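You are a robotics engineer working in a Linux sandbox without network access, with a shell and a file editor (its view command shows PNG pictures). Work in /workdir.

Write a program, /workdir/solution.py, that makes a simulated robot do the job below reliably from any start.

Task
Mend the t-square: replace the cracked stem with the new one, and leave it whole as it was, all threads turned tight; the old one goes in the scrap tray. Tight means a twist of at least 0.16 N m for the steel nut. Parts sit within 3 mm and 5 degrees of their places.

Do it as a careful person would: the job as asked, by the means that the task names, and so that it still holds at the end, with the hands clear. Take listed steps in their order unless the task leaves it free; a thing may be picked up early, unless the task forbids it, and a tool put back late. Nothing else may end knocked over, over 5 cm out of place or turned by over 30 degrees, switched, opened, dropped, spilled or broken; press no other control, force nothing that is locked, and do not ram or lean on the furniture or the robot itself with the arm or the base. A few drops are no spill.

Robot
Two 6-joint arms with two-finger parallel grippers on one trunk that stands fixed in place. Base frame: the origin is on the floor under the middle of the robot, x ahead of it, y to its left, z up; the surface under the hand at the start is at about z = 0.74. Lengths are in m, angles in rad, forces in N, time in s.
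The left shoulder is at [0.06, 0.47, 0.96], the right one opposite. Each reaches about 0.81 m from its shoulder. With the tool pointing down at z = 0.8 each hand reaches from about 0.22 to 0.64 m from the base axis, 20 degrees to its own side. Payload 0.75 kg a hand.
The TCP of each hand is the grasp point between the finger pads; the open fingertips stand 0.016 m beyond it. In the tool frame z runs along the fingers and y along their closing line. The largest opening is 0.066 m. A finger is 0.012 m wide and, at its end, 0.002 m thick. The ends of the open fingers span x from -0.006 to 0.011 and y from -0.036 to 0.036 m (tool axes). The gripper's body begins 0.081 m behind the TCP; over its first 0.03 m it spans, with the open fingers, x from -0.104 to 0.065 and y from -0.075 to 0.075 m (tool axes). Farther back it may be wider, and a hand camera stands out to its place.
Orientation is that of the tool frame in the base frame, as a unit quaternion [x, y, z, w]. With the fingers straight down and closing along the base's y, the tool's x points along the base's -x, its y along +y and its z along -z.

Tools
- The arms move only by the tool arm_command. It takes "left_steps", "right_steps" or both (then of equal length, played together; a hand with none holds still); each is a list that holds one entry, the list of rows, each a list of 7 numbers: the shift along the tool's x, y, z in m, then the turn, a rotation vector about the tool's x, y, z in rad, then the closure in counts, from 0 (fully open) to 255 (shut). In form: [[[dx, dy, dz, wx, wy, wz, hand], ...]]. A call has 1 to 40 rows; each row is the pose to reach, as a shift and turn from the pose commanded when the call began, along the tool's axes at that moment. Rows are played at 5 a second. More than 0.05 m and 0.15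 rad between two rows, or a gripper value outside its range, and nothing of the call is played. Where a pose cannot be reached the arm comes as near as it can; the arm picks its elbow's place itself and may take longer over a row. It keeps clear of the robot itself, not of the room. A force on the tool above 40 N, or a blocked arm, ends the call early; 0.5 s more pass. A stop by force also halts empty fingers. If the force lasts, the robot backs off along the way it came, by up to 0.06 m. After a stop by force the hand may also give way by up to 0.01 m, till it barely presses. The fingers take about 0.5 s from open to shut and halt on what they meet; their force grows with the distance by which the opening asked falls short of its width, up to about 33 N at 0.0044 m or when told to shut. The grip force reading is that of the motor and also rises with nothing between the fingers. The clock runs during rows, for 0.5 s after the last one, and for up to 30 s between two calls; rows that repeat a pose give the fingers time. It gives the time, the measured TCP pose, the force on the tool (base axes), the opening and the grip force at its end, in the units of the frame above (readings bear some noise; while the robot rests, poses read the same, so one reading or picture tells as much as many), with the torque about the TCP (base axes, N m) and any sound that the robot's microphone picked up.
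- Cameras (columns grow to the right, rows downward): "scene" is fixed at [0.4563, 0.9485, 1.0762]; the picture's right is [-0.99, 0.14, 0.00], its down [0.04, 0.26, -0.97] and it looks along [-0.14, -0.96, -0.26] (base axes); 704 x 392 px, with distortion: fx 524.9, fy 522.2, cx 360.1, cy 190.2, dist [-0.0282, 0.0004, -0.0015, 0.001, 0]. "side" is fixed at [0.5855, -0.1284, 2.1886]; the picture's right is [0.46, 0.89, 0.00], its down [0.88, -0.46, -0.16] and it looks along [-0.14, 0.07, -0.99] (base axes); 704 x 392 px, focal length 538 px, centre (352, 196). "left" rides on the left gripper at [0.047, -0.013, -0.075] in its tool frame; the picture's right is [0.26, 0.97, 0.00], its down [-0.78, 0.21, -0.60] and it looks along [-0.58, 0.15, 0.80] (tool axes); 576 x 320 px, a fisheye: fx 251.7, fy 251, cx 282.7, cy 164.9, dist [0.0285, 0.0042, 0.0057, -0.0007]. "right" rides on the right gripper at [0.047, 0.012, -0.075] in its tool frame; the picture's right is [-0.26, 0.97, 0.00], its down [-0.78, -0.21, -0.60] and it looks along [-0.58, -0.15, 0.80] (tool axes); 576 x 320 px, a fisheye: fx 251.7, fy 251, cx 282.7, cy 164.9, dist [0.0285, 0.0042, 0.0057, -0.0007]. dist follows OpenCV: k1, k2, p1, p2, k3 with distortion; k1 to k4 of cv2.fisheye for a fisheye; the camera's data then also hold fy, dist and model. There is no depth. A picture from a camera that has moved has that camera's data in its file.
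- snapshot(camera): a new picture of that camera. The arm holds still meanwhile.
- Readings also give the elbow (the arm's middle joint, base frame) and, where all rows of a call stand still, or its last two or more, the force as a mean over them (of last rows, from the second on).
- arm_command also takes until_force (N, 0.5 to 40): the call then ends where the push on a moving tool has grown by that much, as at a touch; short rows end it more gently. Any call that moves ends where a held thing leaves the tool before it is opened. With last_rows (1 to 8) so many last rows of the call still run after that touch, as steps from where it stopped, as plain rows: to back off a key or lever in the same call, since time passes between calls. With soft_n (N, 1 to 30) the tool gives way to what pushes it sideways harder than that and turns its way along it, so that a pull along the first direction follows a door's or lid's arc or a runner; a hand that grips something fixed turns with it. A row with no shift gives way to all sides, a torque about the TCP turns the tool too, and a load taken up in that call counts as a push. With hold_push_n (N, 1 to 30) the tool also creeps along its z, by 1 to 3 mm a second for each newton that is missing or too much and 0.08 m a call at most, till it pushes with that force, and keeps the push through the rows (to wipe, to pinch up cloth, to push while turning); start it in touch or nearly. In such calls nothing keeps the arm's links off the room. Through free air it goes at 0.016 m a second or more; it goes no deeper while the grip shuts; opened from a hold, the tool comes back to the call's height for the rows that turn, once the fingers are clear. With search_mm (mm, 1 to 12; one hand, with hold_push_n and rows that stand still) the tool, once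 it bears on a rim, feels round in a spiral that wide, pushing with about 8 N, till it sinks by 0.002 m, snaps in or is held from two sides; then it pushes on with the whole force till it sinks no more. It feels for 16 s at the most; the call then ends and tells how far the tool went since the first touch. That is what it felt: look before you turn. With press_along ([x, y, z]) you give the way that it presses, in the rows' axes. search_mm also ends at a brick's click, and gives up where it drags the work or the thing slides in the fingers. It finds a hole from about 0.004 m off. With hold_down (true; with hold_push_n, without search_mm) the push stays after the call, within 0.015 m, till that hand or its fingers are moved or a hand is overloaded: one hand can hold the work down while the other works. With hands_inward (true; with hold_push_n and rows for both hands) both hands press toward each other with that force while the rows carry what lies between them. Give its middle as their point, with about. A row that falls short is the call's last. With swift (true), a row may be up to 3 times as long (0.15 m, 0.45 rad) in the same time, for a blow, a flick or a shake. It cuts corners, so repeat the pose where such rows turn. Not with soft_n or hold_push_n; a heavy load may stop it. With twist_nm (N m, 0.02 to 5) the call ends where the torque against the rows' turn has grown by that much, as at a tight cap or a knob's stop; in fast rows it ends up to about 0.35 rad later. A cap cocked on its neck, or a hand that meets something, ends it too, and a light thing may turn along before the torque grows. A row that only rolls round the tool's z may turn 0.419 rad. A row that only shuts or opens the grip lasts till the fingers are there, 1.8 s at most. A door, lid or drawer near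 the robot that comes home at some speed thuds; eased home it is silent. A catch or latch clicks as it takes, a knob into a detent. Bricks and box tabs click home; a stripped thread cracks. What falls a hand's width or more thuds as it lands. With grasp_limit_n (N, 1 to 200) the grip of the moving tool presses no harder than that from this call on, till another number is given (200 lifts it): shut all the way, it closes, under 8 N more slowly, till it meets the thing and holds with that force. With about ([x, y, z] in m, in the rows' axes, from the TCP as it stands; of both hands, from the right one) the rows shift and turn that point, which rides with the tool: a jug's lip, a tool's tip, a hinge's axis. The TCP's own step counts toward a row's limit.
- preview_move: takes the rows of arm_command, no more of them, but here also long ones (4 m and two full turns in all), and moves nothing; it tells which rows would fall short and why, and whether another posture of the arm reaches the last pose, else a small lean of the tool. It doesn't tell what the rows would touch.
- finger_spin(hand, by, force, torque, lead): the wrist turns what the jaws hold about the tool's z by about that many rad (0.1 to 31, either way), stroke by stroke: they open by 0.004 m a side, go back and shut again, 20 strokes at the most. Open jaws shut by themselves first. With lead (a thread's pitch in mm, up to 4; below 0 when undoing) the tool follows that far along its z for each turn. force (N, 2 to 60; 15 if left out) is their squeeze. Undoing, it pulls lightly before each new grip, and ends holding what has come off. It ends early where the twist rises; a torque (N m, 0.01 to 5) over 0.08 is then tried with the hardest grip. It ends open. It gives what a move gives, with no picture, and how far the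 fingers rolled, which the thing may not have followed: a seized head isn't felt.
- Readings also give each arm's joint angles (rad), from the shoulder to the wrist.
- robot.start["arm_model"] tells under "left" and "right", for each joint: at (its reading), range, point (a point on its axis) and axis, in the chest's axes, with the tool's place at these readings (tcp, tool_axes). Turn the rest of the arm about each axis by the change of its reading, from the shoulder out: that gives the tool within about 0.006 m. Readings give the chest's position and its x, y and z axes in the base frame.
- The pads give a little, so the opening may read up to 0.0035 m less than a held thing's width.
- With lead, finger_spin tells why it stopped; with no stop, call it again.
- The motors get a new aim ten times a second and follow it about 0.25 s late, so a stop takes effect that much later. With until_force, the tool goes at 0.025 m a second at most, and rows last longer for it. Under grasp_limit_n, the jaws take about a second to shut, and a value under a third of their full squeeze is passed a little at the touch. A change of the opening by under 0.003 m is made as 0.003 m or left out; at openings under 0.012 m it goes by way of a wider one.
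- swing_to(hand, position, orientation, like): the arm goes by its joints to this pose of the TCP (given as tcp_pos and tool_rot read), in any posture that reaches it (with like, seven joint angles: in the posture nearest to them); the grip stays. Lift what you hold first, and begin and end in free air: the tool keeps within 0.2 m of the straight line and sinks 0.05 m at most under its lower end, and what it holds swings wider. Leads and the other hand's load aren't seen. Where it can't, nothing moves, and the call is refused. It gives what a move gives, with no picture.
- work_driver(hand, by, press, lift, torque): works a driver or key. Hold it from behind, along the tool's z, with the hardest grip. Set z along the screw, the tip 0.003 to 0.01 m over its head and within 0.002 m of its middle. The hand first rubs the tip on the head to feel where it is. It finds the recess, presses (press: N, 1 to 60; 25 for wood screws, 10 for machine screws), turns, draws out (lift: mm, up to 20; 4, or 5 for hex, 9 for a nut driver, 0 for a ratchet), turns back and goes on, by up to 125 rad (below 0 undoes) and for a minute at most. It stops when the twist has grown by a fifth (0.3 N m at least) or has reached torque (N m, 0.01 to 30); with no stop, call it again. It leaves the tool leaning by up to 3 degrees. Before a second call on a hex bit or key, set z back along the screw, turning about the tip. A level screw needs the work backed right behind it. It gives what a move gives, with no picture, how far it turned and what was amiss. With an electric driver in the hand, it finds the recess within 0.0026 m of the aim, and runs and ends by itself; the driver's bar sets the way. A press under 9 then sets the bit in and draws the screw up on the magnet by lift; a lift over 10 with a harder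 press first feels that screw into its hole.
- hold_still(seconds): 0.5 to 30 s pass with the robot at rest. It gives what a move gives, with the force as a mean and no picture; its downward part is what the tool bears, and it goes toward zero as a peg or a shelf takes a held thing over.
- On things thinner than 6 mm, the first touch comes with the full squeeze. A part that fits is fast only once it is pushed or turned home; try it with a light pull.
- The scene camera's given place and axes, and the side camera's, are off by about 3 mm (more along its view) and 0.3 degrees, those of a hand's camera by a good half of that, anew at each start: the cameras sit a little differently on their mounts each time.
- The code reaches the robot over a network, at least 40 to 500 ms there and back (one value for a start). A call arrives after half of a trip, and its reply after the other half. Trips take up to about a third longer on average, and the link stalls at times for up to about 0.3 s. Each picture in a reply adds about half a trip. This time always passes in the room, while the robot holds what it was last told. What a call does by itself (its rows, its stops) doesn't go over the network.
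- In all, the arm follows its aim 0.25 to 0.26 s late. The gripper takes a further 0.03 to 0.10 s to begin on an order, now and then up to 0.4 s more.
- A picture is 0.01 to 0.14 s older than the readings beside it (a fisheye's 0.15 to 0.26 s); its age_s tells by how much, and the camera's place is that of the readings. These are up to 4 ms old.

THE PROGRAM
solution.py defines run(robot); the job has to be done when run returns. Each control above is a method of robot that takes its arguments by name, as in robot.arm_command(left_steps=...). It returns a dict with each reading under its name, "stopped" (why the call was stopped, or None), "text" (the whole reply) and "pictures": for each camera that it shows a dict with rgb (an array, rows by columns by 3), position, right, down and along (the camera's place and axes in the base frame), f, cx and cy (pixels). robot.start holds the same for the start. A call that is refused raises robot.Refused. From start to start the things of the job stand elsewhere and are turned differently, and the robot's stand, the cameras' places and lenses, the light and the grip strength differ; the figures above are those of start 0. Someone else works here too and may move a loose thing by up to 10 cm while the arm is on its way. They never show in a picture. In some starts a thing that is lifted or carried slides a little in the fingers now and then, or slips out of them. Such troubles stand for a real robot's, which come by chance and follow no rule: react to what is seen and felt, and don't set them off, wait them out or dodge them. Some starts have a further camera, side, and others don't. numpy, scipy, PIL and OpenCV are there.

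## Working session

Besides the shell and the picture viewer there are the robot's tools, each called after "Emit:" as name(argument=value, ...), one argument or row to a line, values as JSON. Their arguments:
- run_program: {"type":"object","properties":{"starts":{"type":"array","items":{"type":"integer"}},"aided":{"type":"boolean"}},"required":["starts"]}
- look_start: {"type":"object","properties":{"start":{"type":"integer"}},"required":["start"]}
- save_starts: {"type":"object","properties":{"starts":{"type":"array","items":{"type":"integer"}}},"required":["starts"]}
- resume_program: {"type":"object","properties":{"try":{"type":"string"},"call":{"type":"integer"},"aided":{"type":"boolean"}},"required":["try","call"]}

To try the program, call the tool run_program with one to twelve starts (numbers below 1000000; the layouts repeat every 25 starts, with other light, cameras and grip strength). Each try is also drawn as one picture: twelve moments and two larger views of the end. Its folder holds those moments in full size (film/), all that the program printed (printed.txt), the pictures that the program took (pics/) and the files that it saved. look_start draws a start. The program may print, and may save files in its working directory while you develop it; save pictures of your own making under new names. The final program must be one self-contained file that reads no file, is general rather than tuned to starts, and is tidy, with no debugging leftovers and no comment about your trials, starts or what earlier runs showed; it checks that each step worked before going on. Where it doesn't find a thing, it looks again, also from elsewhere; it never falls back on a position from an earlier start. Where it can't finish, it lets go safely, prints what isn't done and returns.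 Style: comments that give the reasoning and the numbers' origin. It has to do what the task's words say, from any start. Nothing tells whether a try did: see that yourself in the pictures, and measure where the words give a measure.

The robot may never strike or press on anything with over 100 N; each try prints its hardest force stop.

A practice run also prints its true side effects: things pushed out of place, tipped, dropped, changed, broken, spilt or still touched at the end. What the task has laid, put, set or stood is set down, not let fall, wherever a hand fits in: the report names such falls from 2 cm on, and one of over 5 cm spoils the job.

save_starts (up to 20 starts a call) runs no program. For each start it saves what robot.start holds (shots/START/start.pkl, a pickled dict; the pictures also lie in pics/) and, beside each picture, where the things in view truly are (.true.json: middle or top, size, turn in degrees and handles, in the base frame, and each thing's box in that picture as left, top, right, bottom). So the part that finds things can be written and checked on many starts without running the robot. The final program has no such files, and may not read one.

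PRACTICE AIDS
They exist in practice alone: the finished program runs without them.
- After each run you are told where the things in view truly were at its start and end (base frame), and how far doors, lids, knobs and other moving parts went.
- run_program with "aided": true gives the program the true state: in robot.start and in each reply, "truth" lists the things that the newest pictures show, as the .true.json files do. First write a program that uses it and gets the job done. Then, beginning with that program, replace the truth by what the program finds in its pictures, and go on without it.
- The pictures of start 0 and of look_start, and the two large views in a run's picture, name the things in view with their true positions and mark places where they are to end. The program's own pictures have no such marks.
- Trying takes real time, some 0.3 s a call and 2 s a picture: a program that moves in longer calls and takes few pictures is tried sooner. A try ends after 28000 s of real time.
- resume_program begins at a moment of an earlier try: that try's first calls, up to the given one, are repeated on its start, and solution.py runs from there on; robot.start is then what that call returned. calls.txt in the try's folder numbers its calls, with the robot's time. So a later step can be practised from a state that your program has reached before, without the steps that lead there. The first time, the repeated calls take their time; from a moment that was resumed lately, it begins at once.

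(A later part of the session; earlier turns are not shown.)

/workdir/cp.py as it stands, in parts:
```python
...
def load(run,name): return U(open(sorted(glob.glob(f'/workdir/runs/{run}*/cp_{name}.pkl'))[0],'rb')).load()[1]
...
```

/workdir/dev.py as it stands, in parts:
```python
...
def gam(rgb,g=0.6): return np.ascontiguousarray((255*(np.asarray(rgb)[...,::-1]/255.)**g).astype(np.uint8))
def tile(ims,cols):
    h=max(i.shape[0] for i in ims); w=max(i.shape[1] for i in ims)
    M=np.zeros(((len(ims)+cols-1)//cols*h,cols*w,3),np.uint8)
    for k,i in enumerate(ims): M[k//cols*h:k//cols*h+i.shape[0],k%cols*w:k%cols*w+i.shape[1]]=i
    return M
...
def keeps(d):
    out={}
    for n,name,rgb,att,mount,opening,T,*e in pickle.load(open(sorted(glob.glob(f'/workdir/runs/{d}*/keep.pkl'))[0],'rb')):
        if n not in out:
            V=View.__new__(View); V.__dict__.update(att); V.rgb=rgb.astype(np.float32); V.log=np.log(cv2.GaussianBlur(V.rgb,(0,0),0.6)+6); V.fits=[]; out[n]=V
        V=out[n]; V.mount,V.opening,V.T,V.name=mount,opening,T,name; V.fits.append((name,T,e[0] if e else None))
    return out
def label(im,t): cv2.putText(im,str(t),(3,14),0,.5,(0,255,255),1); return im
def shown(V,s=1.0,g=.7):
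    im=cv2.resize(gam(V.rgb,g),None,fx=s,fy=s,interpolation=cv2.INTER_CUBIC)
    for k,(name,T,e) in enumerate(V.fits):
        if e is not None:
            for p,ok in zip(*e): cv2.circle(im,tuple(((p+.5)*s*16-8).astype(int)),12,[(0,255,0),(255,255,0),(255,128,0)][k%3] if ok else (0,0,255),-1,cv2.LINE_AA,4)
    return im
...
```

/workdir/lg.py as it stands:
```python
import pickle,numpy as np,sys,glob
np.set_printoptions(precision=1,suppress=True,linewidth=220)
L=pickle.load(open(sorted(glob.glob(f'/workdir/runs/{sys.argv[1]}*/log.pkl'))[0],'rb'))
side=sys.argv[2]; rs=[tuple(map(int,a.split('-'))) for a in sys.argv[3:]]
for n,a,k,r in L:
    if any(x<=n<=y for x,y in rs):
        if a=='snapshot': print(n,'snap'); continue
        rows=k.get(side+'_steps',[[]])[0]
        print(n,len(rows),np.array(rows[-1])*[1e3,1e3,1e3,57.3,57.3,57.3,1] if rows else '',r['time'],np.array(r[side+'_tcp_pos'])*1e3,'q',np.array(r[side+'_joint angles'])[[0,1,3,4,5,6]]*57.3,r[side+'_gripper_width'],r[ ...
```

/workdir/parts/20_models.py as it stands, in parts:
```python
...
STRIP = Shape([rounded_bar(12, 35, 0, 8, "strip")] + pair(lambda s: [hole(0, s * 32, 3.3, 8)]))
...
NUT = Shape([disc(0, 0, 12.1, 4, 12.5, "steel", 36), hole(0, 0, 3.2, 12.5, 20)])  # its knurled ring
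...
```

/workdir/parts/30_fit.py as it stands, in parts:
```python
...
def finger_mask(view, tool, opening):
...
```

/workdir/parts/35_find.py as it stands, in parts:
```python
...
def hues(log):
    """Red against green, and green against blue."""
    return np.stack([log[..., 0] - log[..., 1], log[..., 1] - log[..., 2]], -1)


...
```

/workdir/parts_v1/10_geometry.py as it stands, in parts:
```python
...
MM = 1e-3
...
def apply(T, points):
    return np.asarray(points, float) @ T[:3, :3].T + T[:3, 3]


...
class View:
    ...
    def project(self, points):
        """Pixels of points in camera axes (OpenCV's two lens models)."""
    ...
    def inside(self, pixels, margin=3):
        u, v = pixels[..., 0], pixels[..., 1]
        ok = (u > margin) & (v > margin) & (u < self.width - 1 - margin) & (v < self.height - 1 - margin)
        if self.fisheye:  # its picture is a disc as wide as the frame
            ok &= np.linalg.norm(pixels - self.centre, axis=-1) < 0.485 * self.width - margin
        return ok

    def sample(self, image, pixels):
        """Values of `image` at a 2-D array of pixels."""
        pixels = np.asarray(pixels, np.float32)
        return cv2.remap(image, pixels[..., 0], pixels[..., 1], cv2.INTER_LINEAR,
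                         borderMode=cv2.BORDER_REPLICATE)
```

View /workdir/v/a.png

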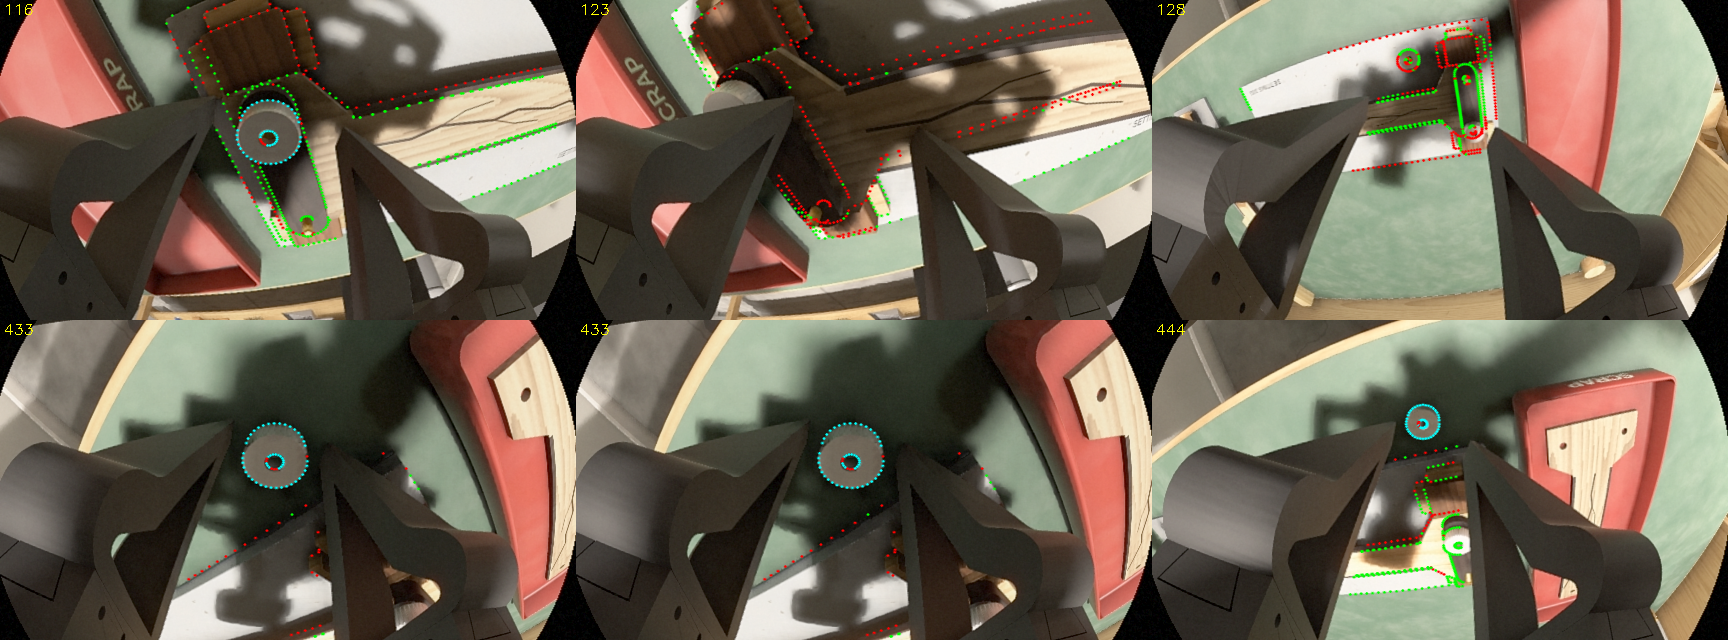

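```bash
cd /workdir && python3 lg.py 017_start54 left 113-124 | cut -c1-200; awk -F'[][]' '($2>=124 && $2<=165)' runs/017_start54/notes.txt | grep -v "spot" | cut -c1-170; python3 - <<'EOF'
from dev import *
K=keeps('017_start54'); ns=[n for n in sorted(K) if 123<=n<=165]; print(ns)
cv2.imwrite('v/a.png',tile([label(cv2.resize(gam(K[n].rgb,.6),None,fx=1,fy=1),n) for n in ns[:9]],3))
EOF
```

```text
113 8 [  0.    0.    0.    0.    0.  168.5  58. ] 197.2 [465.6  64.3 822.9] q [  45.5   55.4   45.9   -1.3   79.  -165.8] 0.0515 [3.1, -1.3, 1.1] 0.04 
114 snap
115 4 [-0.9  2.6 25.4  0.5  0.9 -0.  58. ] 199.6 [464.6  61.5 801.9] q [  45.9   56.    48.8   -1.8   74.3 -165.4] 0.0515 [0.3, -1.0, 1.5] 0.02 
116 snap
117 2 [-0.1 -2.6  1.3  0.8 -0.1  0.  58. ] 201.7 [465.   64.7 797.9] q [  45.9   56.4   48.8   -2.6   74.6 -165.2] 0.0515 [-0.5, 1.9, 0.5] 0.0 
118 2 [ 0.7  0.  -0.  -0.   0.2  0.  58. ] 202.9 [465.   64.7 797.7] q [  45.9   56.5   48.8   -2.6   74.6 -165.2] 0.0515 [-3.1, 2.2, 0.9] 0.04 
119 2 [  0.   0.   0.   0.   0.   0. 255.] 204.4 [465.   64.6 797.6] q [  45.9   56.5   48.8   -2.6   74.6 -165.2] 0.0221 [-0.1, 0.2, 3.5] 0.02 
120 15 [   0.     0.     0.     0.     0.  -332.3  255. ] 208.2 [465.3  64.9 797.9] q [ 45.9  56.4  48.9  -2.6  74.5 166.5] 0.0221 [1.8, -1.1, 9.1] 0.0 
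121 2 [ 0.  0.  0.  0.  0.  0. 58.] 209.6 [465.3  64.8 797.8] q [ 45.9  56.4  49.   -2.6  74.4 166.8] 0.051 [1.0, -0.5, 0.7] -0.01 
122 15 [  0.   0.   0.   0.   0. 333.  58.] 213.5 [437.6  34.1 799.2] q [  49.6   56.4   48.5   -1.6   73.9 -165.4] 0.0498 [-4.6, -5.7, 1.6] -0.04 
123 snap
124 4 [  8.2  -0.7 -49.4  -0.5   2.3  -0.1  58. ] 216.0 [467.3  63.9 828.8] q [  45.8   54.1   47.3   -2.5   77.7 -165.9] 0.051 [1.3, -0.1, -1.7] -0.01 
[154] look setting jig 0.63 245/401  [ 4.51  0.06 -4.27] [-0.89  0.22 -0.68] off [-0.97  0.72 -0.18  3.65 -1.11 -2.2 ]
[156] look setting jig 0.68 227/357  [ 0.83  0.18 -0.7 ] [-0.06  0.08 -0.06] off [-0.89  1.84 -2.25  3.64 -0.05 -2.04]
[156] see second nut 0.82 46 [-0.3   0.34 -0.91] [-0.04 -0.03  0.  ] 1
[161] undo 0.011470028104108854 1.8461973398659859 []
[164] look setting jig 0.67 240/380  [-1.45 -0.57 -0.08] [-0.03  0.09  0.05] off [-0.92  1.84 -2.25  3.6   0.02 -2.24]
[164] see second nut 0.98 57 [-0.14  0.34 -0.31] [-0.05 -0.04 -0.  ] 1
[123, 128, 132, 136, 140, 144, 148, 150, 154, 156, 164]
```

View /workdir/v/a.png

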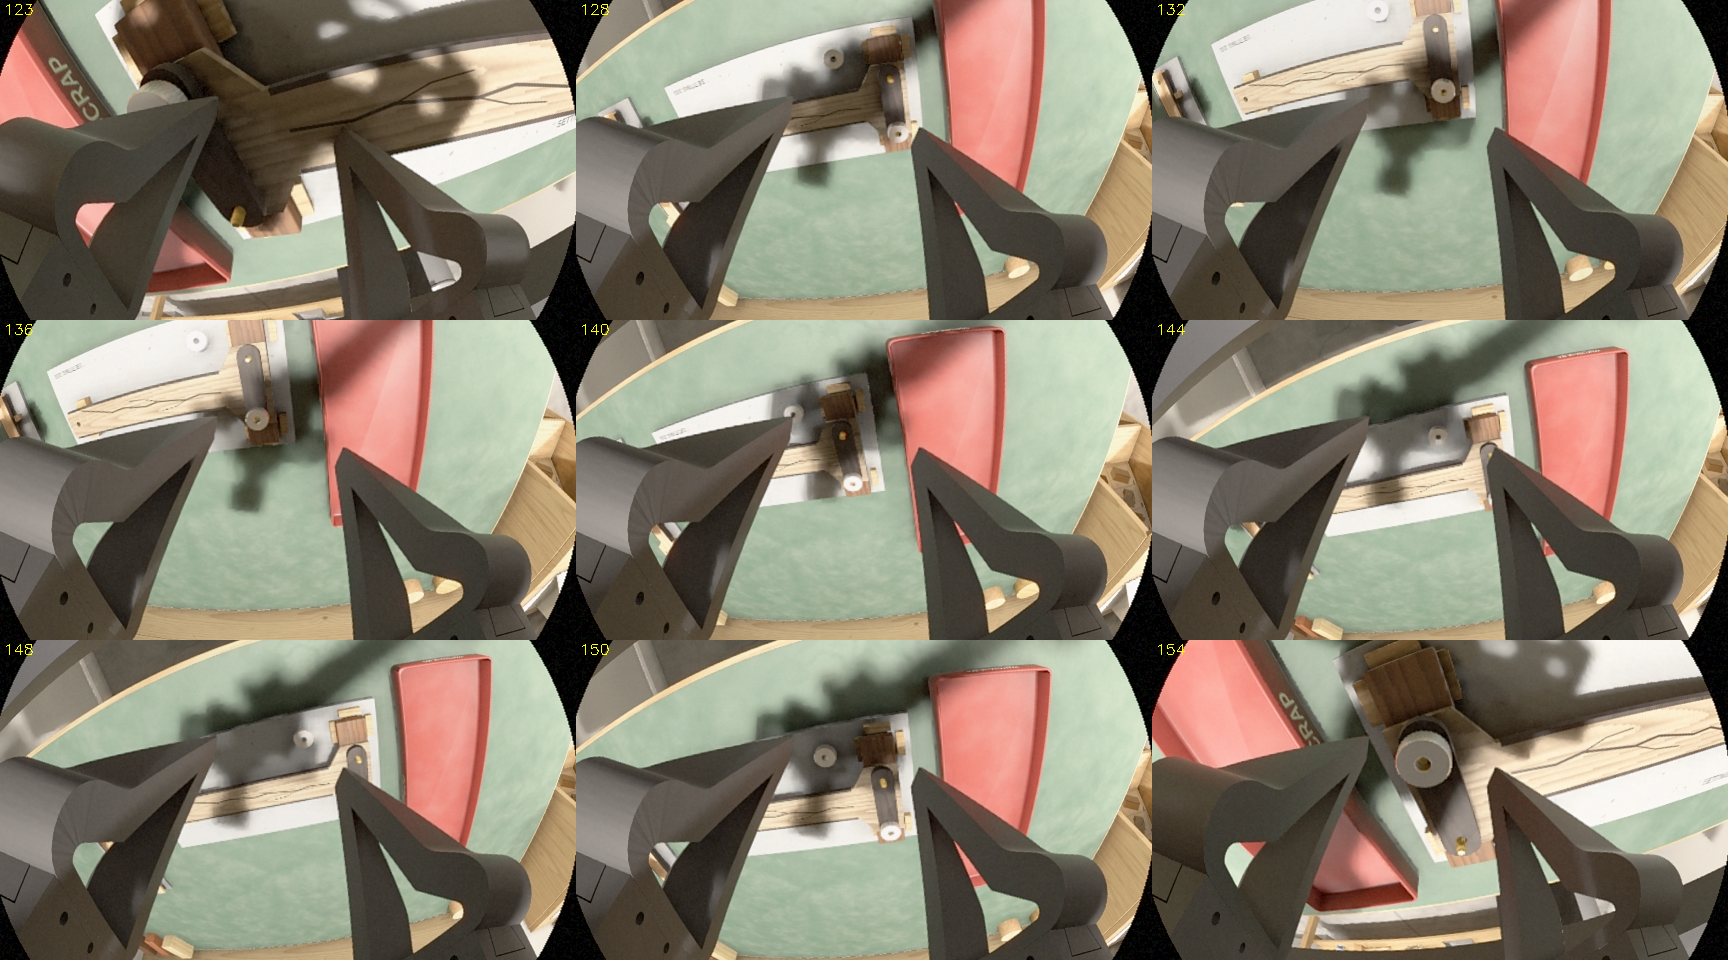

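```bash
cd /workdir && python3 - <<'EOF'
import pickle,glob,numpy as np
np.set_printoptions(precision=3,suppress=True)
for run in ['016_start54','017_start54','017_start51','017_start56','017_start66']:
    L=pickle.load(open(f'runs/{run}/log.pkl','rb')); prev=None; out=[]
    for n,a,k,r in L:
        if 'left_tcp_pos' not in r: continue
        p=np.array(r['left_tcp_pos'])
        rows=k.get('left_steps',[[]])[0]
        if len(rows)>=14 and abs(rows[-1][5])>5 and not any(rows[-1][:5]) and prev is not None:
            out.append((n,round(np.linalg.norm(p-prev)*1e3,1),round(r['time']-t0,1),round(float(np.linalg.norm((p-np.array(r['right_tcp_pos']))[:2])),2)))
        prev=p; t0=r['time']
    print(run,' '.join('%d:%.0f/%.1f/%.2f'%o for o in out[:34]))
    print([ (n,r['right_tcp_pos'],r['right_elbow']) for n,a,k,r in L if n==122])
EOF
```

```text
016_start54 73:1/3.8/0.24 75:1/3.8/0.24 81:1/4.0/0.24 83:3/3.7/0.24 91:1/3.9/0.24 93:2/3.9/0.24 102:2/3.8/0.24 104:5/3.8/0.24 110:1/3.8/0.24 112:2/3.8/0.24 116:1/3.8/0.24 118:1/3.8/0.24 123:1/3.8/0.24 125:1/3.9/0.24 132:2/3.9/0.24 153:1/3.8/0.26 155:5/3.8/0.26 163:1/4.0/0.26 165:5/3.9/0.26 172:2/3.9/0.26 174:2/4.0/0.26 183:2/3.9/0.26 185:2/3.9/0.26 195:0/3.9/0.26 197:16/4.0/0.25 221:2/4.1/0.39 223:2/4.0/0.38 228:0/3.9/0.38 230:1/3.8/0.38 237:4/3.9/0.39 239:2/3.8/0.39
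[(122, [0.3575, -0.1704, 0.9836], [0.1471, -0.3809, 1.239])]
017_start54 55:1/3.8/0.21 57:2/3.8/0.21 63:1/3.8/0.21 65:3/3.8/0.21 70:1/3.8/0.21 72:1/3.8/0.21 77:1/3.8/0.21 79:3/3.8/0.21 84:1/3.8/0.21 86:2/3.8/0.21 92:1/3.8/0.21 94:1/3.8/0.21 98:1/3.8/0.21 120:0/3.8/0.23 122:41/3.9/0.19 161:1/3.8/0.38 163:2/3.9/0.38 167:1/3.9/0.38 169:2/3.9/0.37 175:1/3.9/0.38 177:1/3.8/0.38 182:1/3.9/0.38 184:1/3.8/0.38 191:0/3.8/0.38 193:1/3.8/0.38 199:1/3.8/0.38 201:1/3.8/0.38 205:2/3.8/0.38 373:1/3.8/0.37 380:2/4.0/0.37 382:1/3.9/0.37 389:1/3.9/0.37 391:0/3.8/0.37 395:1/4.3/0.37
[(122, [0.3697, -0.1434, 0.981], [0.1651, -0.3579, 1.2251])]
017_start51 30:0/3.6/0.37 32:1/3.6/0.37 37:1/3.8/0.37 39:1/3.8/0.37 44:1/3.8/0.37 46:0/3.6/0.37 51:1/3.7/0.37 53:1/3.6/0.37 60:1/3.6/0.37 62:1/3.6/0.37 67:0/3.6/0.37 69:0/3.6/0.37 73:1/3.6/0.37 95:0/3.6/0.38 97:1/3.6/0.38 103:2/3.6/0.38 105:1/3.6/0.38 109:1/3.7/0.38 111:1/3.6/0.38 116:1/3.6/0.38 118:1/3.7/0.38 122:1/3.6/0.38 124:1/3.6/0.38 129:0/3.6/0.38 131:0/3.7/0.38 135:1/3.6/0.38 140:2/3.6/0.38 308:1/3.6/0.50 314:1/3.6/0.50 316:1/3.6/0.50 321:1/3.8/0.50 323:0/3.6/0.50 328:0/3.7/0.50 330:1/3.7/0.50
[(122, [0.2761, -0.1461, 0.9814], [0.1181, -0.39, 1.25])]
017_start56 52:1/3.8/0.33 54:1/3.9/0.33 60:1/3.8/0.33 62:1/3.8/0.33 68:1/3.8/0.33 70:1/3.8/0.33 76:2/3.9/0.33 78:1/4.0/0.33 83:1/3.8/0.33 85:3/3.8/0.33 91:1/4.0/0.33 93:1/3.9/0.33 97:1/3.9/0.33 125:1/3.9/0.35 127:1/4.0/0.35 131:1/3.8/0.35 133:1/4.0/0.35 138:1/3.8/0.35 140:2/3.9/0.35 146:1/3.9/0.35 148:1/3.8/0.35 154:1/3.8/0.35 156:2/4.0/0.35 160:1/3.8/0.35 162:1/3.9/0.35 167:1/3.9/0.35
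[(122, [0.4562, -0.1401, 0.9751], [0.229, -0.3321, 1.1739])]
017_start66 30:1/3.7/0.28 32:2/3.7/0.28 40:1/3.7/0.28 42:0/3.7/0.28 47:0/3.7/0.28 49:1/3.8/0.28 53:0/3.7/0.28 55:0/3.7/0.28 60:1/3.7/0.28 62:0/3.7/0.28 67:1/3.7/0.28 69:1/3.7/0.28 75:0/3.7/0.28 98:1/3.7/0.31 100:1/3.9/0.31 106:1/3.9/0.30 108:1/3.8/0.30 113:1/3.7/0.30 115:2/3.7/0.30 120:1/3.7/0.30 122:1/3.7/0.30 127:0/3.8/0.30 129:1/3.7/0.30 134:1/3.7/0.30 136:1/3.7/0.30 141:1/3.9/0.30
[(122, [0.3128, -0.1464, 0.976], [0.1339, -0.3682, 1.2389])]
```

```bash
cd /workdir && cat > solution.py <<'EOF'
import numpy as np
def run(robot):
    rows=[[0,0,0,0,0,5.81*k/15,58.] for k in range(1,16)]
    print(robot.preview_move(left_steps=[rows])['text'][:900])
    for k in range(15):
        r=robot.arm_command(left_steps=[[rows[0]]]); print(k,r['left_tcp_pos'],r['left_joint angles'][6],r['left_force'],[l for l in r['text'].split('\n') if not l.startswith(('left','right','chest','time'))])
EOF
grep -n "" runs/017_start54/calls.txt | sed -n 119,124p | cut -c1-120
```

```text
119:119 204.4 s arm_command
120:120 208.2 s arm_command
121:121 209.6 s arm_command
122:122 213.5 s arm_command
123:123 213.8 s snapshot
124:124 216.0 s arm_command
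```

Emit:
resume_program(
  try="017_start54",
  call=121,
)

```text
start 54: the program ran to its end; ended at 226 s after 16 calls; force stops 0; side effects: none; picture: runs/018_start54/film.png
truly, at the start (base frame, m): setting jig middle [0.479, -0.089, 0.754], turned -106.0 degrees; walnut square head middle [0.517, 0.046, 0.772], turned -106.0 degrees; new stem middle [0.483, -0.404, 0.762], turned 177.0 degrees; clamp strip middle [0.517, 0.046, 0.777], turned -106.0 degrees; steel nut middle [0.486, 0.054, 0.787], turned -106.0 degrees; steel nut middle [0.547, 0.037, 0.787], turned -106.0 degrees; cracked stem middle [0.481, -0.083, 0.771], turned -106.0 degrees; scrap tray top [0.491, 0.209, 0.744], turned 2.0 degrees; scrap tray middle [0.491, 0.209, 0.755], turned 2.0 degrees; spare stem board middle [0.483, -0.404, 0.75], turned 177.0 degrees
truly, at the end (base frame, m): setting jig middle [0.432, -0.072, 0.754], turned -91.0 degrees; walnut square head middle [0.434, 0.068, 0.772], turned -91.0 degrees; new stem middle [0.483, -0.404, 0.762], turned 177.0 degrees; clamp strip middle [0.435, 0.069, 0.777], turned -91.0 degrees; steel nut middle [0.374, 0.008, 0.76], turned -95.0 degrees; steel nut middle [0.466, 0.068, 0.788], turned -119.0 degrees; cracked stem middle [0.433, -0.066, 0.771], turned -91.0 degrees; scrap tray top [0.491, 0.209, 0.744], turned 2.0 degrees; scrap tray middle [0.491, 0.209, 0.755], turned 2.0 degrees; spare stem board middle [0.483, -0.404, 0.75], turned 177.0 degrees
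every row is in reach
0 [0.4655, 0.0649, 0.7973] 2.538 [-0.4, 1.0, 0.1] []
1 [0.4658, 0.0645, 0.7971] 2.149 [0.8, -0.8, 0.5] []
2 [0.4648, 0.0636, 0.7969] 1.765 [0.5, -0.4, 1.1] []
3 [0.4639, 0.0629, 0.7968] 1.377 [-3.0, 2.6, 1.2] []
4 [0.4638, 0.0632, 0.7967] 0.991 [-2.3, 3.6, 0.5] []
5 [0.4639, 0.0631, 0.7963] 0.602 [-1.6, 2.0, 0.5] []
6 [0.4641, 0.0629, 0.7962] 0.216 [-1.6, 0.2, 0.7] []
7 [0.4604, 0.0595, 0.7972] -0.169 [-4.3, 5.1, 0.2] []
8 [0.4636, 0.0626, 0.7971] -0.553 [1.2, -3.7, 4.6] []
9 [0.4635, 0.0619, 0.7971] -0.944 [-0.4, -1.7, 2.5] []
10 [0.4634, 0.0621, 0.7969] -1.335 [0.8, -1.4, 3.7] []
11 [0.4633, 0.0629, 0.7962] -1.724 [-2.5, 3.0, -0.6] []
12 [0.4635, 0.0638, 0.7962] -2.108 [-4.1, 3.2, 0.1] []
13 [0.4638, 0.0636, 0.7961] -2.499 [-0.1, 1.2, 1.3] []
14 [0.4638, 0.0638, 0.795] -2.887 [3.4, -2.6, 0.1] []
```

```bash
cd /workdir && cat > solution.py <<'EOF'
import numpy as np
def run(robot):
    def wind(a,n=15,tag=''):
        r=robot.arm_command(left_steps=[[[0,0,0,0,0,a*k/n,58.] for k in range(1,n+1)]]); print(tag,r['time'],r['left_tcp_pos'],r['left_joint angles'][6],r['left_force'],[l for l in r['text'].split('\n') if not l.startswith(('left','right','chest','time'))])
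    robot.arm_command(right_steps=[[[0,-0.02*k,0,0,0,0,0] for k in range(1,9)]])
    for k in range(6): wind(5.81); wind(-5.81)
    r=robot.arm_command(right_steps=[[[0,0.02*k,0,0,0,0,0] for k in range(1,9)]]); print(r['right_tcp_pos'])
    for k in range(4): wind(5.81); wind(-5.81)
EOF
```

```text
(no output)
```

Emit:
resume_program(
  try="017_start54",
  call=121,
)

```text
start 54: the program ran to its end; ended at 292 s after 22 calls; force stops 0; side effects: none; picture: runs/019_start54/film.png
truly, at the start (base frame, m): setting jig middle [0.479, -0.089, 0.754], turned -106.0 degrees; walnut square head middle [0.517, 0.046, 0.772], turned -106.0 degrees; new stem middle [0.483, -0.404, 0.762], turned 177.0 degrees; clamp strip middle [0.517, 0.046, 0.777], turned -106.0 degrees; steel nut middle [0.486, 0.054, 0.787], turned -106.0 degrees; steel nut middle [0.547, 0.037, 0.787], turned -106.0 degrees; cracked stem middle [0.481, -0.083, 0.771], turned -106.0 degrees; scrap tray top [0.491, 0.209, 0.744], turned 2.0 degrees; scrap tray middle [0.491, 0.209, 0.755], turned 2.0 degrees; spare stem board middle [0.483, -0.404, 0.75], turned 177.0 degrees
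truly, at the end (base frame, m): setting jig middle [0.475, -0.115, 0.754], turned -105.0 degrees; walnut square head middle [0.51, 0.02, 0.772], turned -105.0 degrees; new stem middle [0.483, -0.404, 0.762], turned 177.0 degrees; clamp strip middle [0.51, 0.019, 0.777], turned -104.0 degrees; steel nut middle [0.436, -0.024, 0.76], turned -109.0 degrees; steel nut middle [0.541, 0.012, 0.788], turned -96.0 degrees; cracked stem middle [0.474, -0.109, 0.771], turned -105.0 degrees; scrap tray top [0.491, 0.209, 0.744], turned 2.0 degrees; scrap tray middle [0.491, 0.209, 0.755], turned 2.0 degrees; spare stem board middle [0.483, -0.404, 0.75], turned 177.0 degrees
 215.9 [0.4636, 0.0641, 0.7958] -2.885 [-3.1, 3.4, 0.9] []
 219.8 [0.4678, 0.0719, 0.7938] 2.896 [-3.0, 6.8, 0.8] []
 223.6 [0.4755, 0.0764, 0.7946] -2.882 [6.5, -1.2, 5.6] []
 227.5 [0.4682, 0.071, 0.7941] 2.906 [0.3, 2.3, 0.0] []
 231.5 [0.4749, 0.0751, 0.7953] -2.885 [3.2, 0.7, 1.1] []
 235.3 [0.4688, 0.0705, 0.7957] 2.899 [-1.5, 3.1, 0.2] []
 239.1 [0.4752, 0.0749, 0.7955] -2.885 [4.0, -0.3, 0.7] []
 242.9 [0.4669, 0.0689, 0.7949] 2.901 [1.1, 0.7, 1.0] []
 246.7 [0.4728, 0.0727, 0.7948] -2.887 [-1.6, 3.6, 0.4] []
 250.7 [0.4676, 0.0687, 0.7945] 2.901 [0.4, 2.7, 1.2] []
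 254.6 [0.4715, 0.0737, 0.7936] -2.88 [-3.4, 4.5, -0.6] []
 258.5 [0.4645, 0.0655, 0.7937] 2.911 [0.5, 0.5, 0.6] []
[0.3701, -0.1442, 0.9802]
 264.9 [0.4683, 0.0685, 0.7936] -2.887 [0.5, -0.4, 1.1] []
 268.7 [0.468, 0.0702, 0.7949] 2.906 [-2.3, 3.3, 0.4] []
 272.6 [0.4659, 0.0645, 0.7977] -2.889 [-2.6, 2.8, 0.9] []
 276.4 [0.4686, 0.0703, 0.7943] 2.913 [1.1, 0.5, -0.2] []
 280.4 [0.465, 0.0653, 0.793] -2.889 [0.2, 0.5, 0.2] []
 284.2 [0.4652, 0.066, 0.7936] 2.913 [3.5, -3.3, 0.4] []
 288.1 [0.4653, 0.0645, 0.7953] -2.883 [1.8, -2.1, 0.7] []
 291.9 [0.4638, 0.0633, 0.7965] 2.911 [0.3, 0.2, 0.7] []
```

View /workdir/runs/019_start54/film.png

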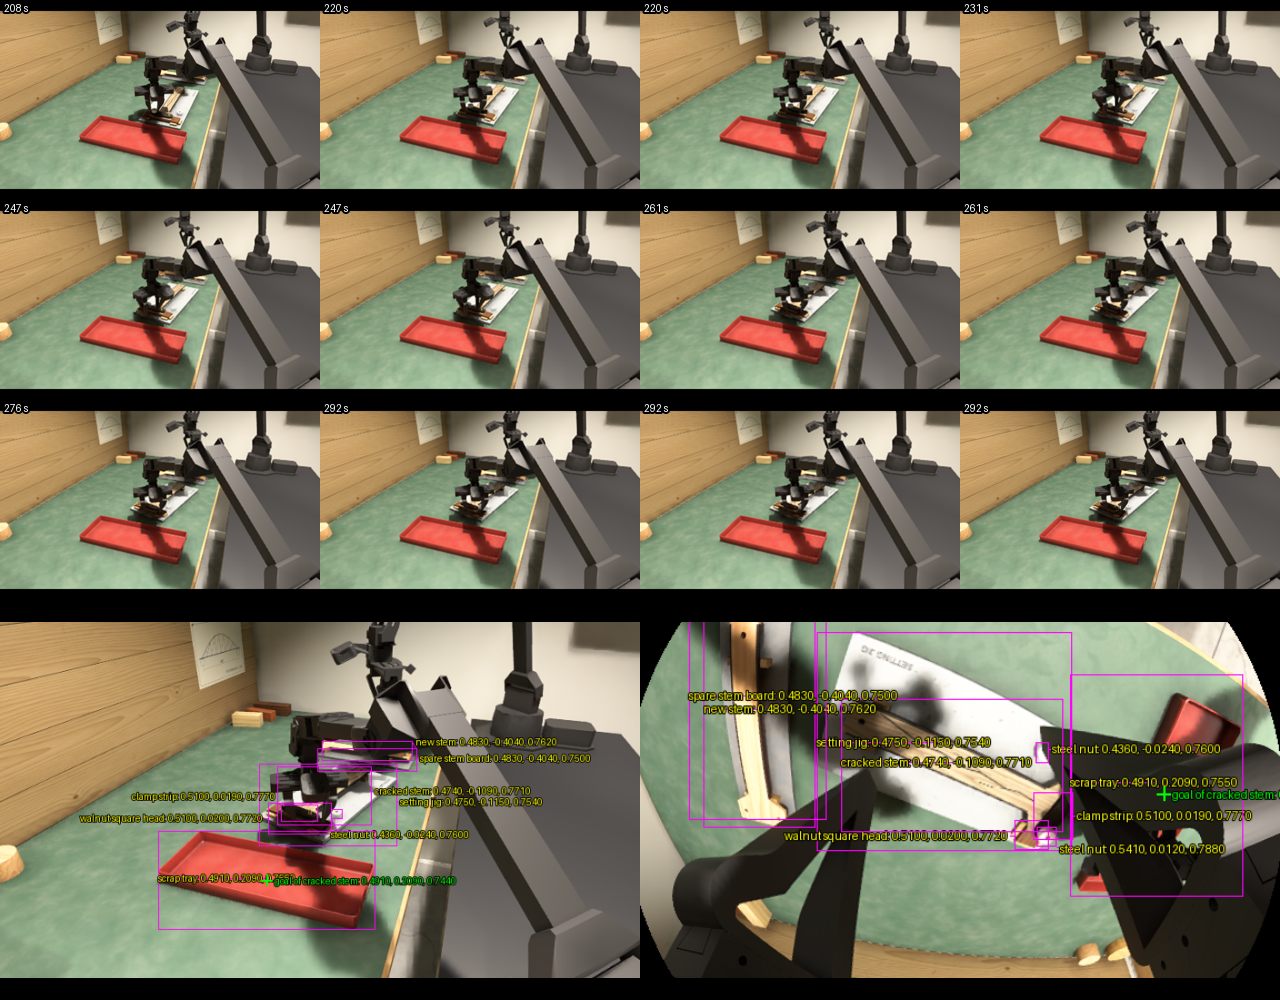

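```bash
cd /workdir && cat > solution.py <<'EOF'
import numpy as np
np.set_printoptions(precision=1,suppress=True,linewidth=200)
def run(robot):
    def go(rows,tag='',**kw):
        r=robot.arm_command(left_steps=[rows],**kw); print(tag,r['time'],np.array(r['left_tcp_pos'])*1e3,np.array(r['left_joint angles'])*57.3,r['left_force'],[l[:60] for l in r['text'].split('\n') if not l.startswith(('left','right','chest','time'))]); return r
    wind=lambda a,n:[[0,0,0,0,0,a*k/n,58.] for k in range(1,n+1)]
    go([[0,0,-0.01*k,0,0,0,58.] for k in (1,2,3,3)])
    go(wind(2.0,5))
    for k in range(12): go(wind(0.15,1),'s')
    go(wind(-3.8,10))
    for n in (5,7,8,9,10,12):
        go(wind(0.387*n,n),'fwd%d'%n); go(wind(-0.387*n,n),'back')
    for f in (3,6,10,15):
        r=go(wind(5.8,15),'force%d'%f,until_force=f); a=2.9-r['left_joint angles'][6]; go(wind(-a,int(abs(a)/.39)+1))
EOF
```

```text
(no output)
```

Emit:
resume_program(
  try="017_start54",
  call=121,
)

```text
start 54: the program ran to its end; ended at 281 s after 35 calls; force stops 0; side effects: none; picture: runs/020_start54/film.png
truly, at the start (base frame, m): setting jig middle [0.479, -0.089, 0.754], turned -106.0 degrees; walnut square head middle [0.517, 0.046, 0.772], turned -106.0 degrees; new stem middle [0.483, -0.404, 0.762], turned 177.0 degrees; clamp strip middle [0.517, 0.046, 0.777], turned -106.0 degrees; steel nut middle [0.486, 0.054, 0.787], turned -106.0 degrees; steel nut middle [0.547, 0.037, 0.787], turned -106.0 degrees; cracked stem middle [0.481, -0.083, 0.771], turned -106.0 degrees; scrap tray top [0.491, 0.209, 0.744], turned 2.0 degrees; scrap tray middle [0.491, 0.209, 0.755], turned 2.0 degrees; spare stem board middle [0.483, -0.404, 0.75], turned 177.0 degrees
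truly, at the end (base frame, m): setting jig middle [0.432, -0.072, 0.754], turned -91.0 degrees; walnut square head middle [0.434, 0.068, 0.772], turned -91.0 degrees; new stem middle [0.483, -0.404, 0.762], turned 177.0 degrees; clamp strip middle [0.434, 0.068, 0.777], turned -91.0 degrees; steel nut middle [0.374, 0.008, 0.76], turned -95.0 degrees; steel nut middle [0.466, 0.067, 0.788], turned -119.0 degrees; cracked stem middle [0.433, -0.066, 0.771], turned -91.0 degrees; scrap tray top [0.491, 0.209, 0.744], turned 2.0 degrees; scrap tray middle [0.491, 0.209, 0.755], turned 2.0 degrees; spare stem board middle [0.483, -0.404, 0.75], turned 177.0 degrees
.5, -1.6] []
s 222.4 [462.   65.6 817.8] [ 46.1  55.3   0.   47.2  -2.8  78.5 -24.6] [-0.5, 0.8, -0.7] []
s 223.4 [462.3  65.7 815.8] [ 46.1  55.3   0.   47.6  -2.9  77.9 -32.7] [1.3, -0.6, -1.8] []
s 224.4 [461.6  66.2 815.9] [ 46.1  55.2   0.   47.6  -2.8  78.2 -41.5] [0.6, -0.6, -1.0] []
s 225.5 [462.   65.2 816.2] [ 46.1  55.2   0.   47.6  -2.8  77.9 -50.3] [5.0, -6.0, -1.4] []
 228.3 [462.6  65.  818.5] [ 46.1  55.2   0.   47.2  -2.8  78.3 166.5] [-3.0, 3.1, -0.4] []
fwd5 230.1 [463.1  64.5 818.2] [46.1 55.1  0.  47.3 -2.8 78.  56.8] [2.4, -1.3, -0.9] []
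back 231.9 [460.9  66.  815. ] [ 46.1  55.1   0.   48.   -2.7  77.8 166.7] [-0.9, 1.5, -2.2] []
fwd7 234.1 [461.   65.8 817.3] [46.1 55.1  0.  47.7 -2.7 78.2 12.2] [-2.5, 3.0, -0.8] []
back 236.4 [462.8  64.2 819.3] [ 46.1  55.    0.   47.3  -2.7  78.  166.7] [0.6, -0.2, -1.5] []
fwd8 238.8 [462.   65.2 818.6] [46.2 55.   0.  47.5 -2.8 78.2 -9.8] [-2.2, 1.5, -1.1] []
back 241.3 [462.4  64.5 819.8] [ 46.2  55.    0.   47.4  -2.7  78.1 166.8] [-3.4, 3.3, -1.6] []
fwd9 243.9 [462.4  64.6 819.3] [ 46.2  55.    0.   47.5  -2.7  78.  -31.9] [-2.3, 2.1, -1.0] []
back 246.6 [462.1  64.5 819.7] [ 46.2  55.    0.   47.4  -2.6  78.1 166.7] [4.6, -4.2, -0.2] []
fwd10 249.5 [462.5  64.2 819.3] [ 46.2  54.9   0.   47.6  -2.7  77.8 -54.4] [-1.5, 2.2, -0.9] []
back 252.3 [462.9  64.2 820.9] [ 46.2  54.9   0.   47.3  -2.7  78.2 166.8] [3.3, -3.6, -0.7] []
fwd12 255.5 [462.4  64.1 819.4] [ 46.2  54.9   0.   47.7  -2.7  77.8 -98.8] [0.7, -1.3, -0.7] []
back 258.7 [463.2  63.3 820.9] [ 46.2  54.9   0.   47.3  -2.6  77.9 167. ] [3.8, -3.6, -0.8] []
force3 260.0 [461.6  64.7 820.2] [ 46.2  54.8   0.   47.5  -2.6  78.2 159.8] [-3.2, 3.5, -1.4] ['stopped in row 2 (left hand): the force on the tool changed ']
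 261.1 [462.5  64.2 820. ] [ 46.2  54.8   0.   47.6  -2.7  77.8 166.1] [-1.3, 1.6, 0.3] []
force6 263.4 [461.9  64.3 818.2] [46.2 54.8  0.  47.9 -2.5 77.7 43.6] [1.6, -1.5, -0.2] ['stopped in row 8 (left hand): the force on the tool changed ']
 265.4 [460.7  64.9 817.5] [ 46.2  54.8   0.   48.1  -2.5  77.7 166.5] [-2.1, 1.6, -1.4] []
force10 269.2 [462.4  63.8 818.9] [  46.2   54.8    0.    47.8   -2.6   77.5 -165.5] [3.3, -3.4, 0.8] []
 273.1 [460.6  65.  816.5] [ 46.2  54.8   0.   48.3  -2.5  77.4 165.8] [-0.6, -0.5, 0.2] []
force15 276.9 [461.4  64.8 818.5] [  46.2   54.8    0.    47.9   -2.6   77.8 -165.8] [2.7, -2.5, 0.4] []
 280.7 [460.7  65.2 816.6] [ 46.2  54.8   0.   48.3  -2.5  77.5 165.2] [-0.7, 0.9, -1.2] []
```

```bash
cd /workdir && python3 - <<'EOF'
from dev import *
K=keeps('017_start56'); K2=keeps('017_start66'); K3=keeps('017_start51')
print([n for n in K2 if n>190])
ims=[label(shown(K[n],1,.5),n) for n in (195,199)]+[label(shown(K2[n],1,.5),n) for n in (171,202,228,243)]+[label(shown(K3[n],1,.5),n) for n in (137,170,417)]
cv2.imwrite('v/a.png',tile(ims,3))
EOF
```

```text
[191, 193, 195, 197, 199, 202, 204, 207, 209, 212, 215, 217, 220, 223, 225, 228, 230, 241, 243]
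```

View /workdir/v/a.png

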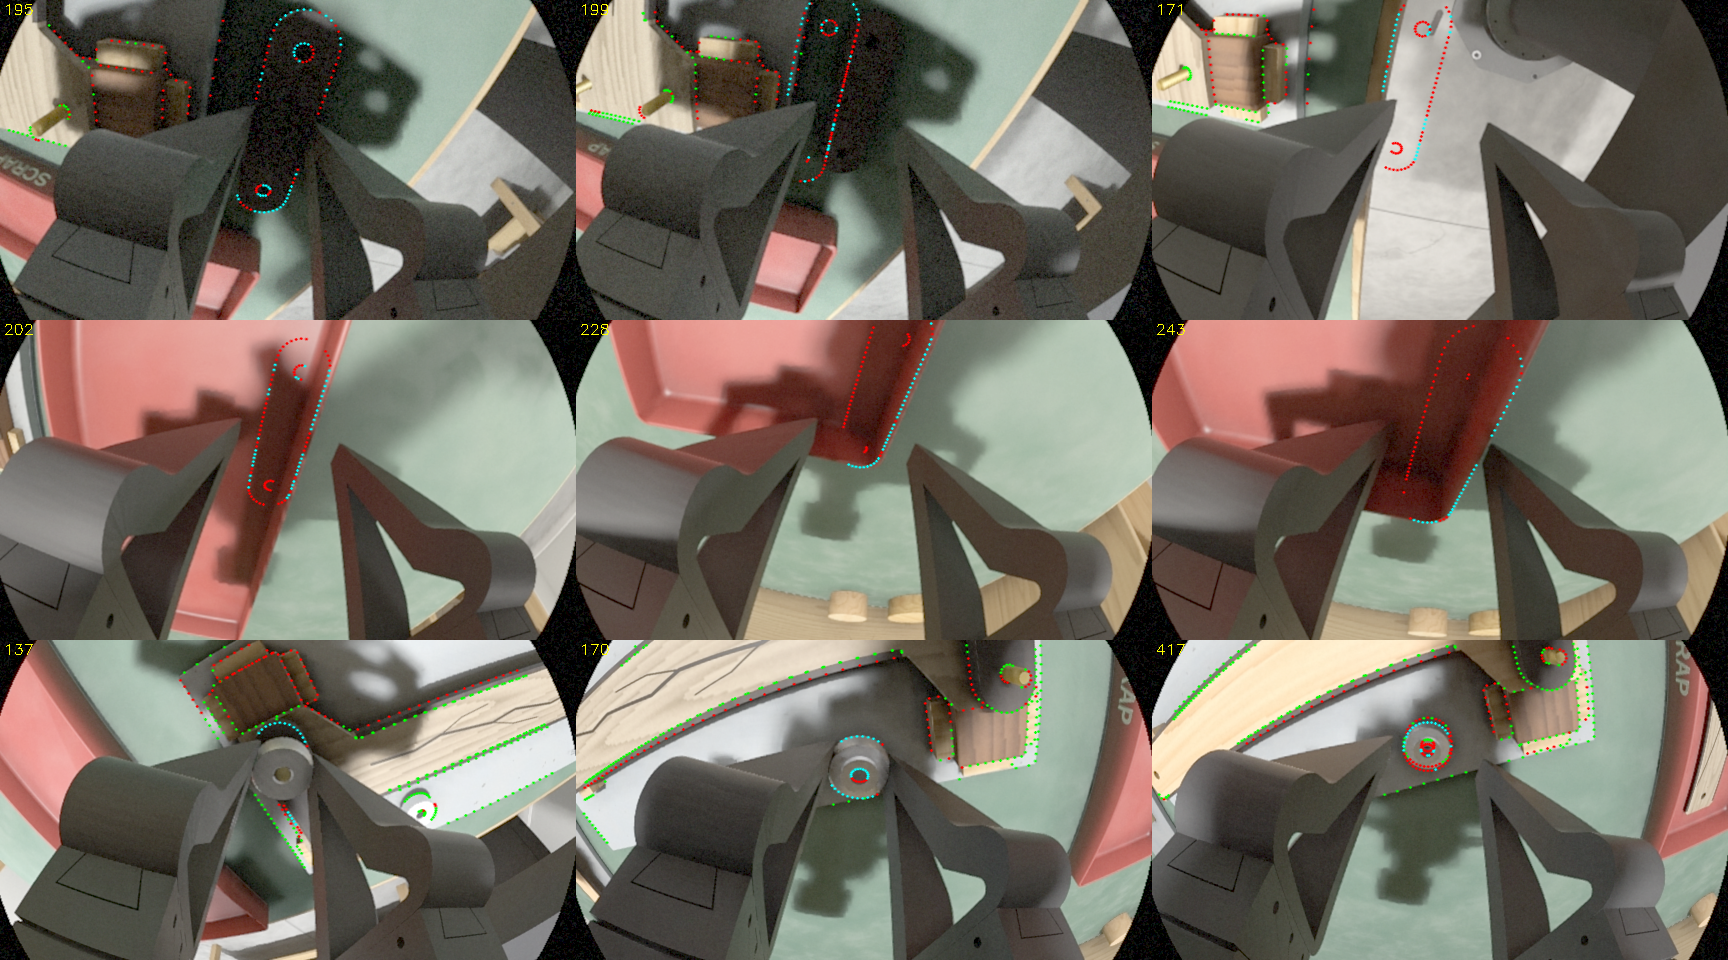

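```bash
cd /workdir && python3 lg.py 017_start51 left 489-497 | cut -c1-200; python3 - <<'EOF'
from dev import *
res={'strip':[],'nut':[]}
for run in ('017_start54','017_start51','017_start56','017_start66','016'):
    for n,V in keeps(run).items():
        for name,T,e in V.fits:
            k='strip' if 'strip' in name else 'nut' if 'nut' in name else None
            if not k or e is None: continue
            sh=STRIP if k=='strip' else NUT
            P=sh.points[(sh.owner==0)&(sh.points[:,2]>sh.points[:,2].max()-MM)]*[.65,.85 if k=='strip' else .65,1]
            px=V.project(apply(T,P))[None]; ok=V.inside(px)&(V.sample(finger_mask(V,V.mount,V.opening),px)==0)
            if ok.sum()<5: continue
            c=V.sample(cv2.GaussianBlur(V.rgb,(0,0),1.5),px)[ok]; l=np.log(c+6)
            res[k].append((run[-2:],n,e[1].mean(),*np.median(hues(l),0),np.median(c.mean(1))))
for k,r in res.items():
    a=np.array([x[2:] for x in r]); g=a[a[:,0]>.7]
    print(k,len(g),np.percentile(g[:,1:],[0,5,50,95,100],axis=0).T)
print([(x[0],x[1],*np.round(x[2:],2)) for x in res['strip'] if x[2]<.7][:22])
EOF
```

```text
489 snap
490 8 [  0.    0.    0.    0.    0.  165.3 255. ] 698.1 [435.2 199.4 804.8] q [  36.5   25.2  110.5   -4.1   23.3 -165.5] 0.0221 [-0.4, -0.1, 0.5] 0.02 
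491 2 [  0.    0.    0.    0.    0.    0.  119.8] 699.3 [435.1 199.8 804.4] q [  36.5   25.3  110.5   -4.2   23.4 -165.7] 0.0351 [-0.5, 0.8, 1.0] 0.04 
492 2 [ 0.  0.  0.  0.  0.  0. 58.] 700.5 [434.4 199.  804.1] q [  36.5   25.3  110.5   -3.6   23.4 -166.3] 0.0512 [-0.9, 0.7, 0.8] -0.04 
493 15 [   0.     0.     0.     0.     0.  -332.5   58. ] 704.1 [442.6 218.5 799.7] q [ 34.1  25.6 110.9  -4.6  23.8 166.2] 0.0498 [-0.3, 7.5, 5.0] -0.09 
494 snap
495 5 [ 16.   -5.2 -36.2   0.2   1.2   0.1  58. ] 706.5 [431.4 202.1 830.8] q [ 36.6  21.3 110.5  -3.8  27.8 166.4] 0.0512 [-0.7, 0.1, -2.6] -0.02 
496 28 [ 14.4   4.4  10.7 -28.4   6.  152.6  58. ] 712.7 [443.2 183.4 826.6] q [36.2 34.4 85.1  1.5 60.9  7.4] 0.0512 [5.4, -3.2, -0.4] 0.02 
497 4 [-1.6 -0.1  0.2 -0.5 -1.6 11.  58. ] 714.1 [444.7 183.1 826.7] q [36.5 33.6 86.5  0.7 58.5 -2.7] 0.0512 [4.1, -4.1, -2.1] 0.05 
strip 41 [[ 0.03  0.06  0.16  0.58  1.12]
 [ 0.06  0.09  0.14  0.25  0.27]
 [ 3.34  3.95  6.32 45.33 61.81]]
nut 175 [[  0.     0.02   0.1    0.15   0.16]
 [ -0.     0.07   0.16   0.25   0.28]
 [ 30.79  37.4   51.06  74.88 254.25]]
[('54', 207, np.float64(0.69), np.float64(0.09), np.float64(0.17), np.float64(47.01)), ('54', 232, np.float64(0.7), np.float64(0.21), np.float64(0.19), np.float64(5.76)), ('54', 239, np.float64(0.63), np.float64(0.21), np.float64(0.18), np.float64(5.19)), ('54', 323, np.float64(0.51), np.float64(0.18), np.float64(0.15), np.float64(4.76)), ('56', 169, np.float64(0.58), np.float64(0.03), np.float64(0.15), np.float64(28.17)), ('56', 184, np.float64(0.69), np.float64(0.11), np.float64(0.15), np.float64(5.73)), ('56', 186, np.float64(0.63), np.float64(0.09), np.float64(0.12), np.float64(4.74)), ('56', 195, np.float64(0.52), np.float64(0.08), np.float64(0.08), np.float64(3.36)), ('56', 199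, np.float64(0.36), np.float64(-0.07), np.float64(0.11), np.float64(2.27)), ('66', 171, np.float64(0.31), np.float64(0.03), np.float64(0.06), np.float64(150.41)), ('66', 191, np.float64(0.7), np.float64(0.53), np.float64(0.24), np.float64(43.04)), ('66', 191, np.float64(0.7), np.float64(0.53), np.float64(0.24), np.float64(43.04)), ('66', 191, np.float64(0.62), np.float64(0.61), np.float64(0.22), np.float64(31.59)), ('66', 191, np.float64(0.61), np.float64(0.61), np.float64(0.22), np.float64(32.57)), ('66', 197, np.float64(0.66), np.float64(1.11), np.float64(0.19), np.float64(61.3)), ('66', 197, np.float64(0.66), np.float64(1.11), np.float64(0.19), np.float64(61.3)), ('66', 199, np.float64(0.55), np.float64(0.93), np.float64(0.28), np.float64(19.96)), ('66', 199, np.float64(0.55), np.float64(0.93), np.float64(0.28), np.float64(19.96)), ('66', 199, np.float64(0.66), np.float64(0.98), np.float64(0.18), np.float64(89.89)), ('66', 199, np.float64(0.66), np.float64(0.98), np.float64(0.18), np.float64(89.89)), ('66', 199, np.float64(0.6), np.float64(0.94), np.float64(0.3), np.float64(25.57)), ('66', 199, np.float64(0.6), np.float64(0.94), np.float64(0.3), np.float64(25.57))]
```

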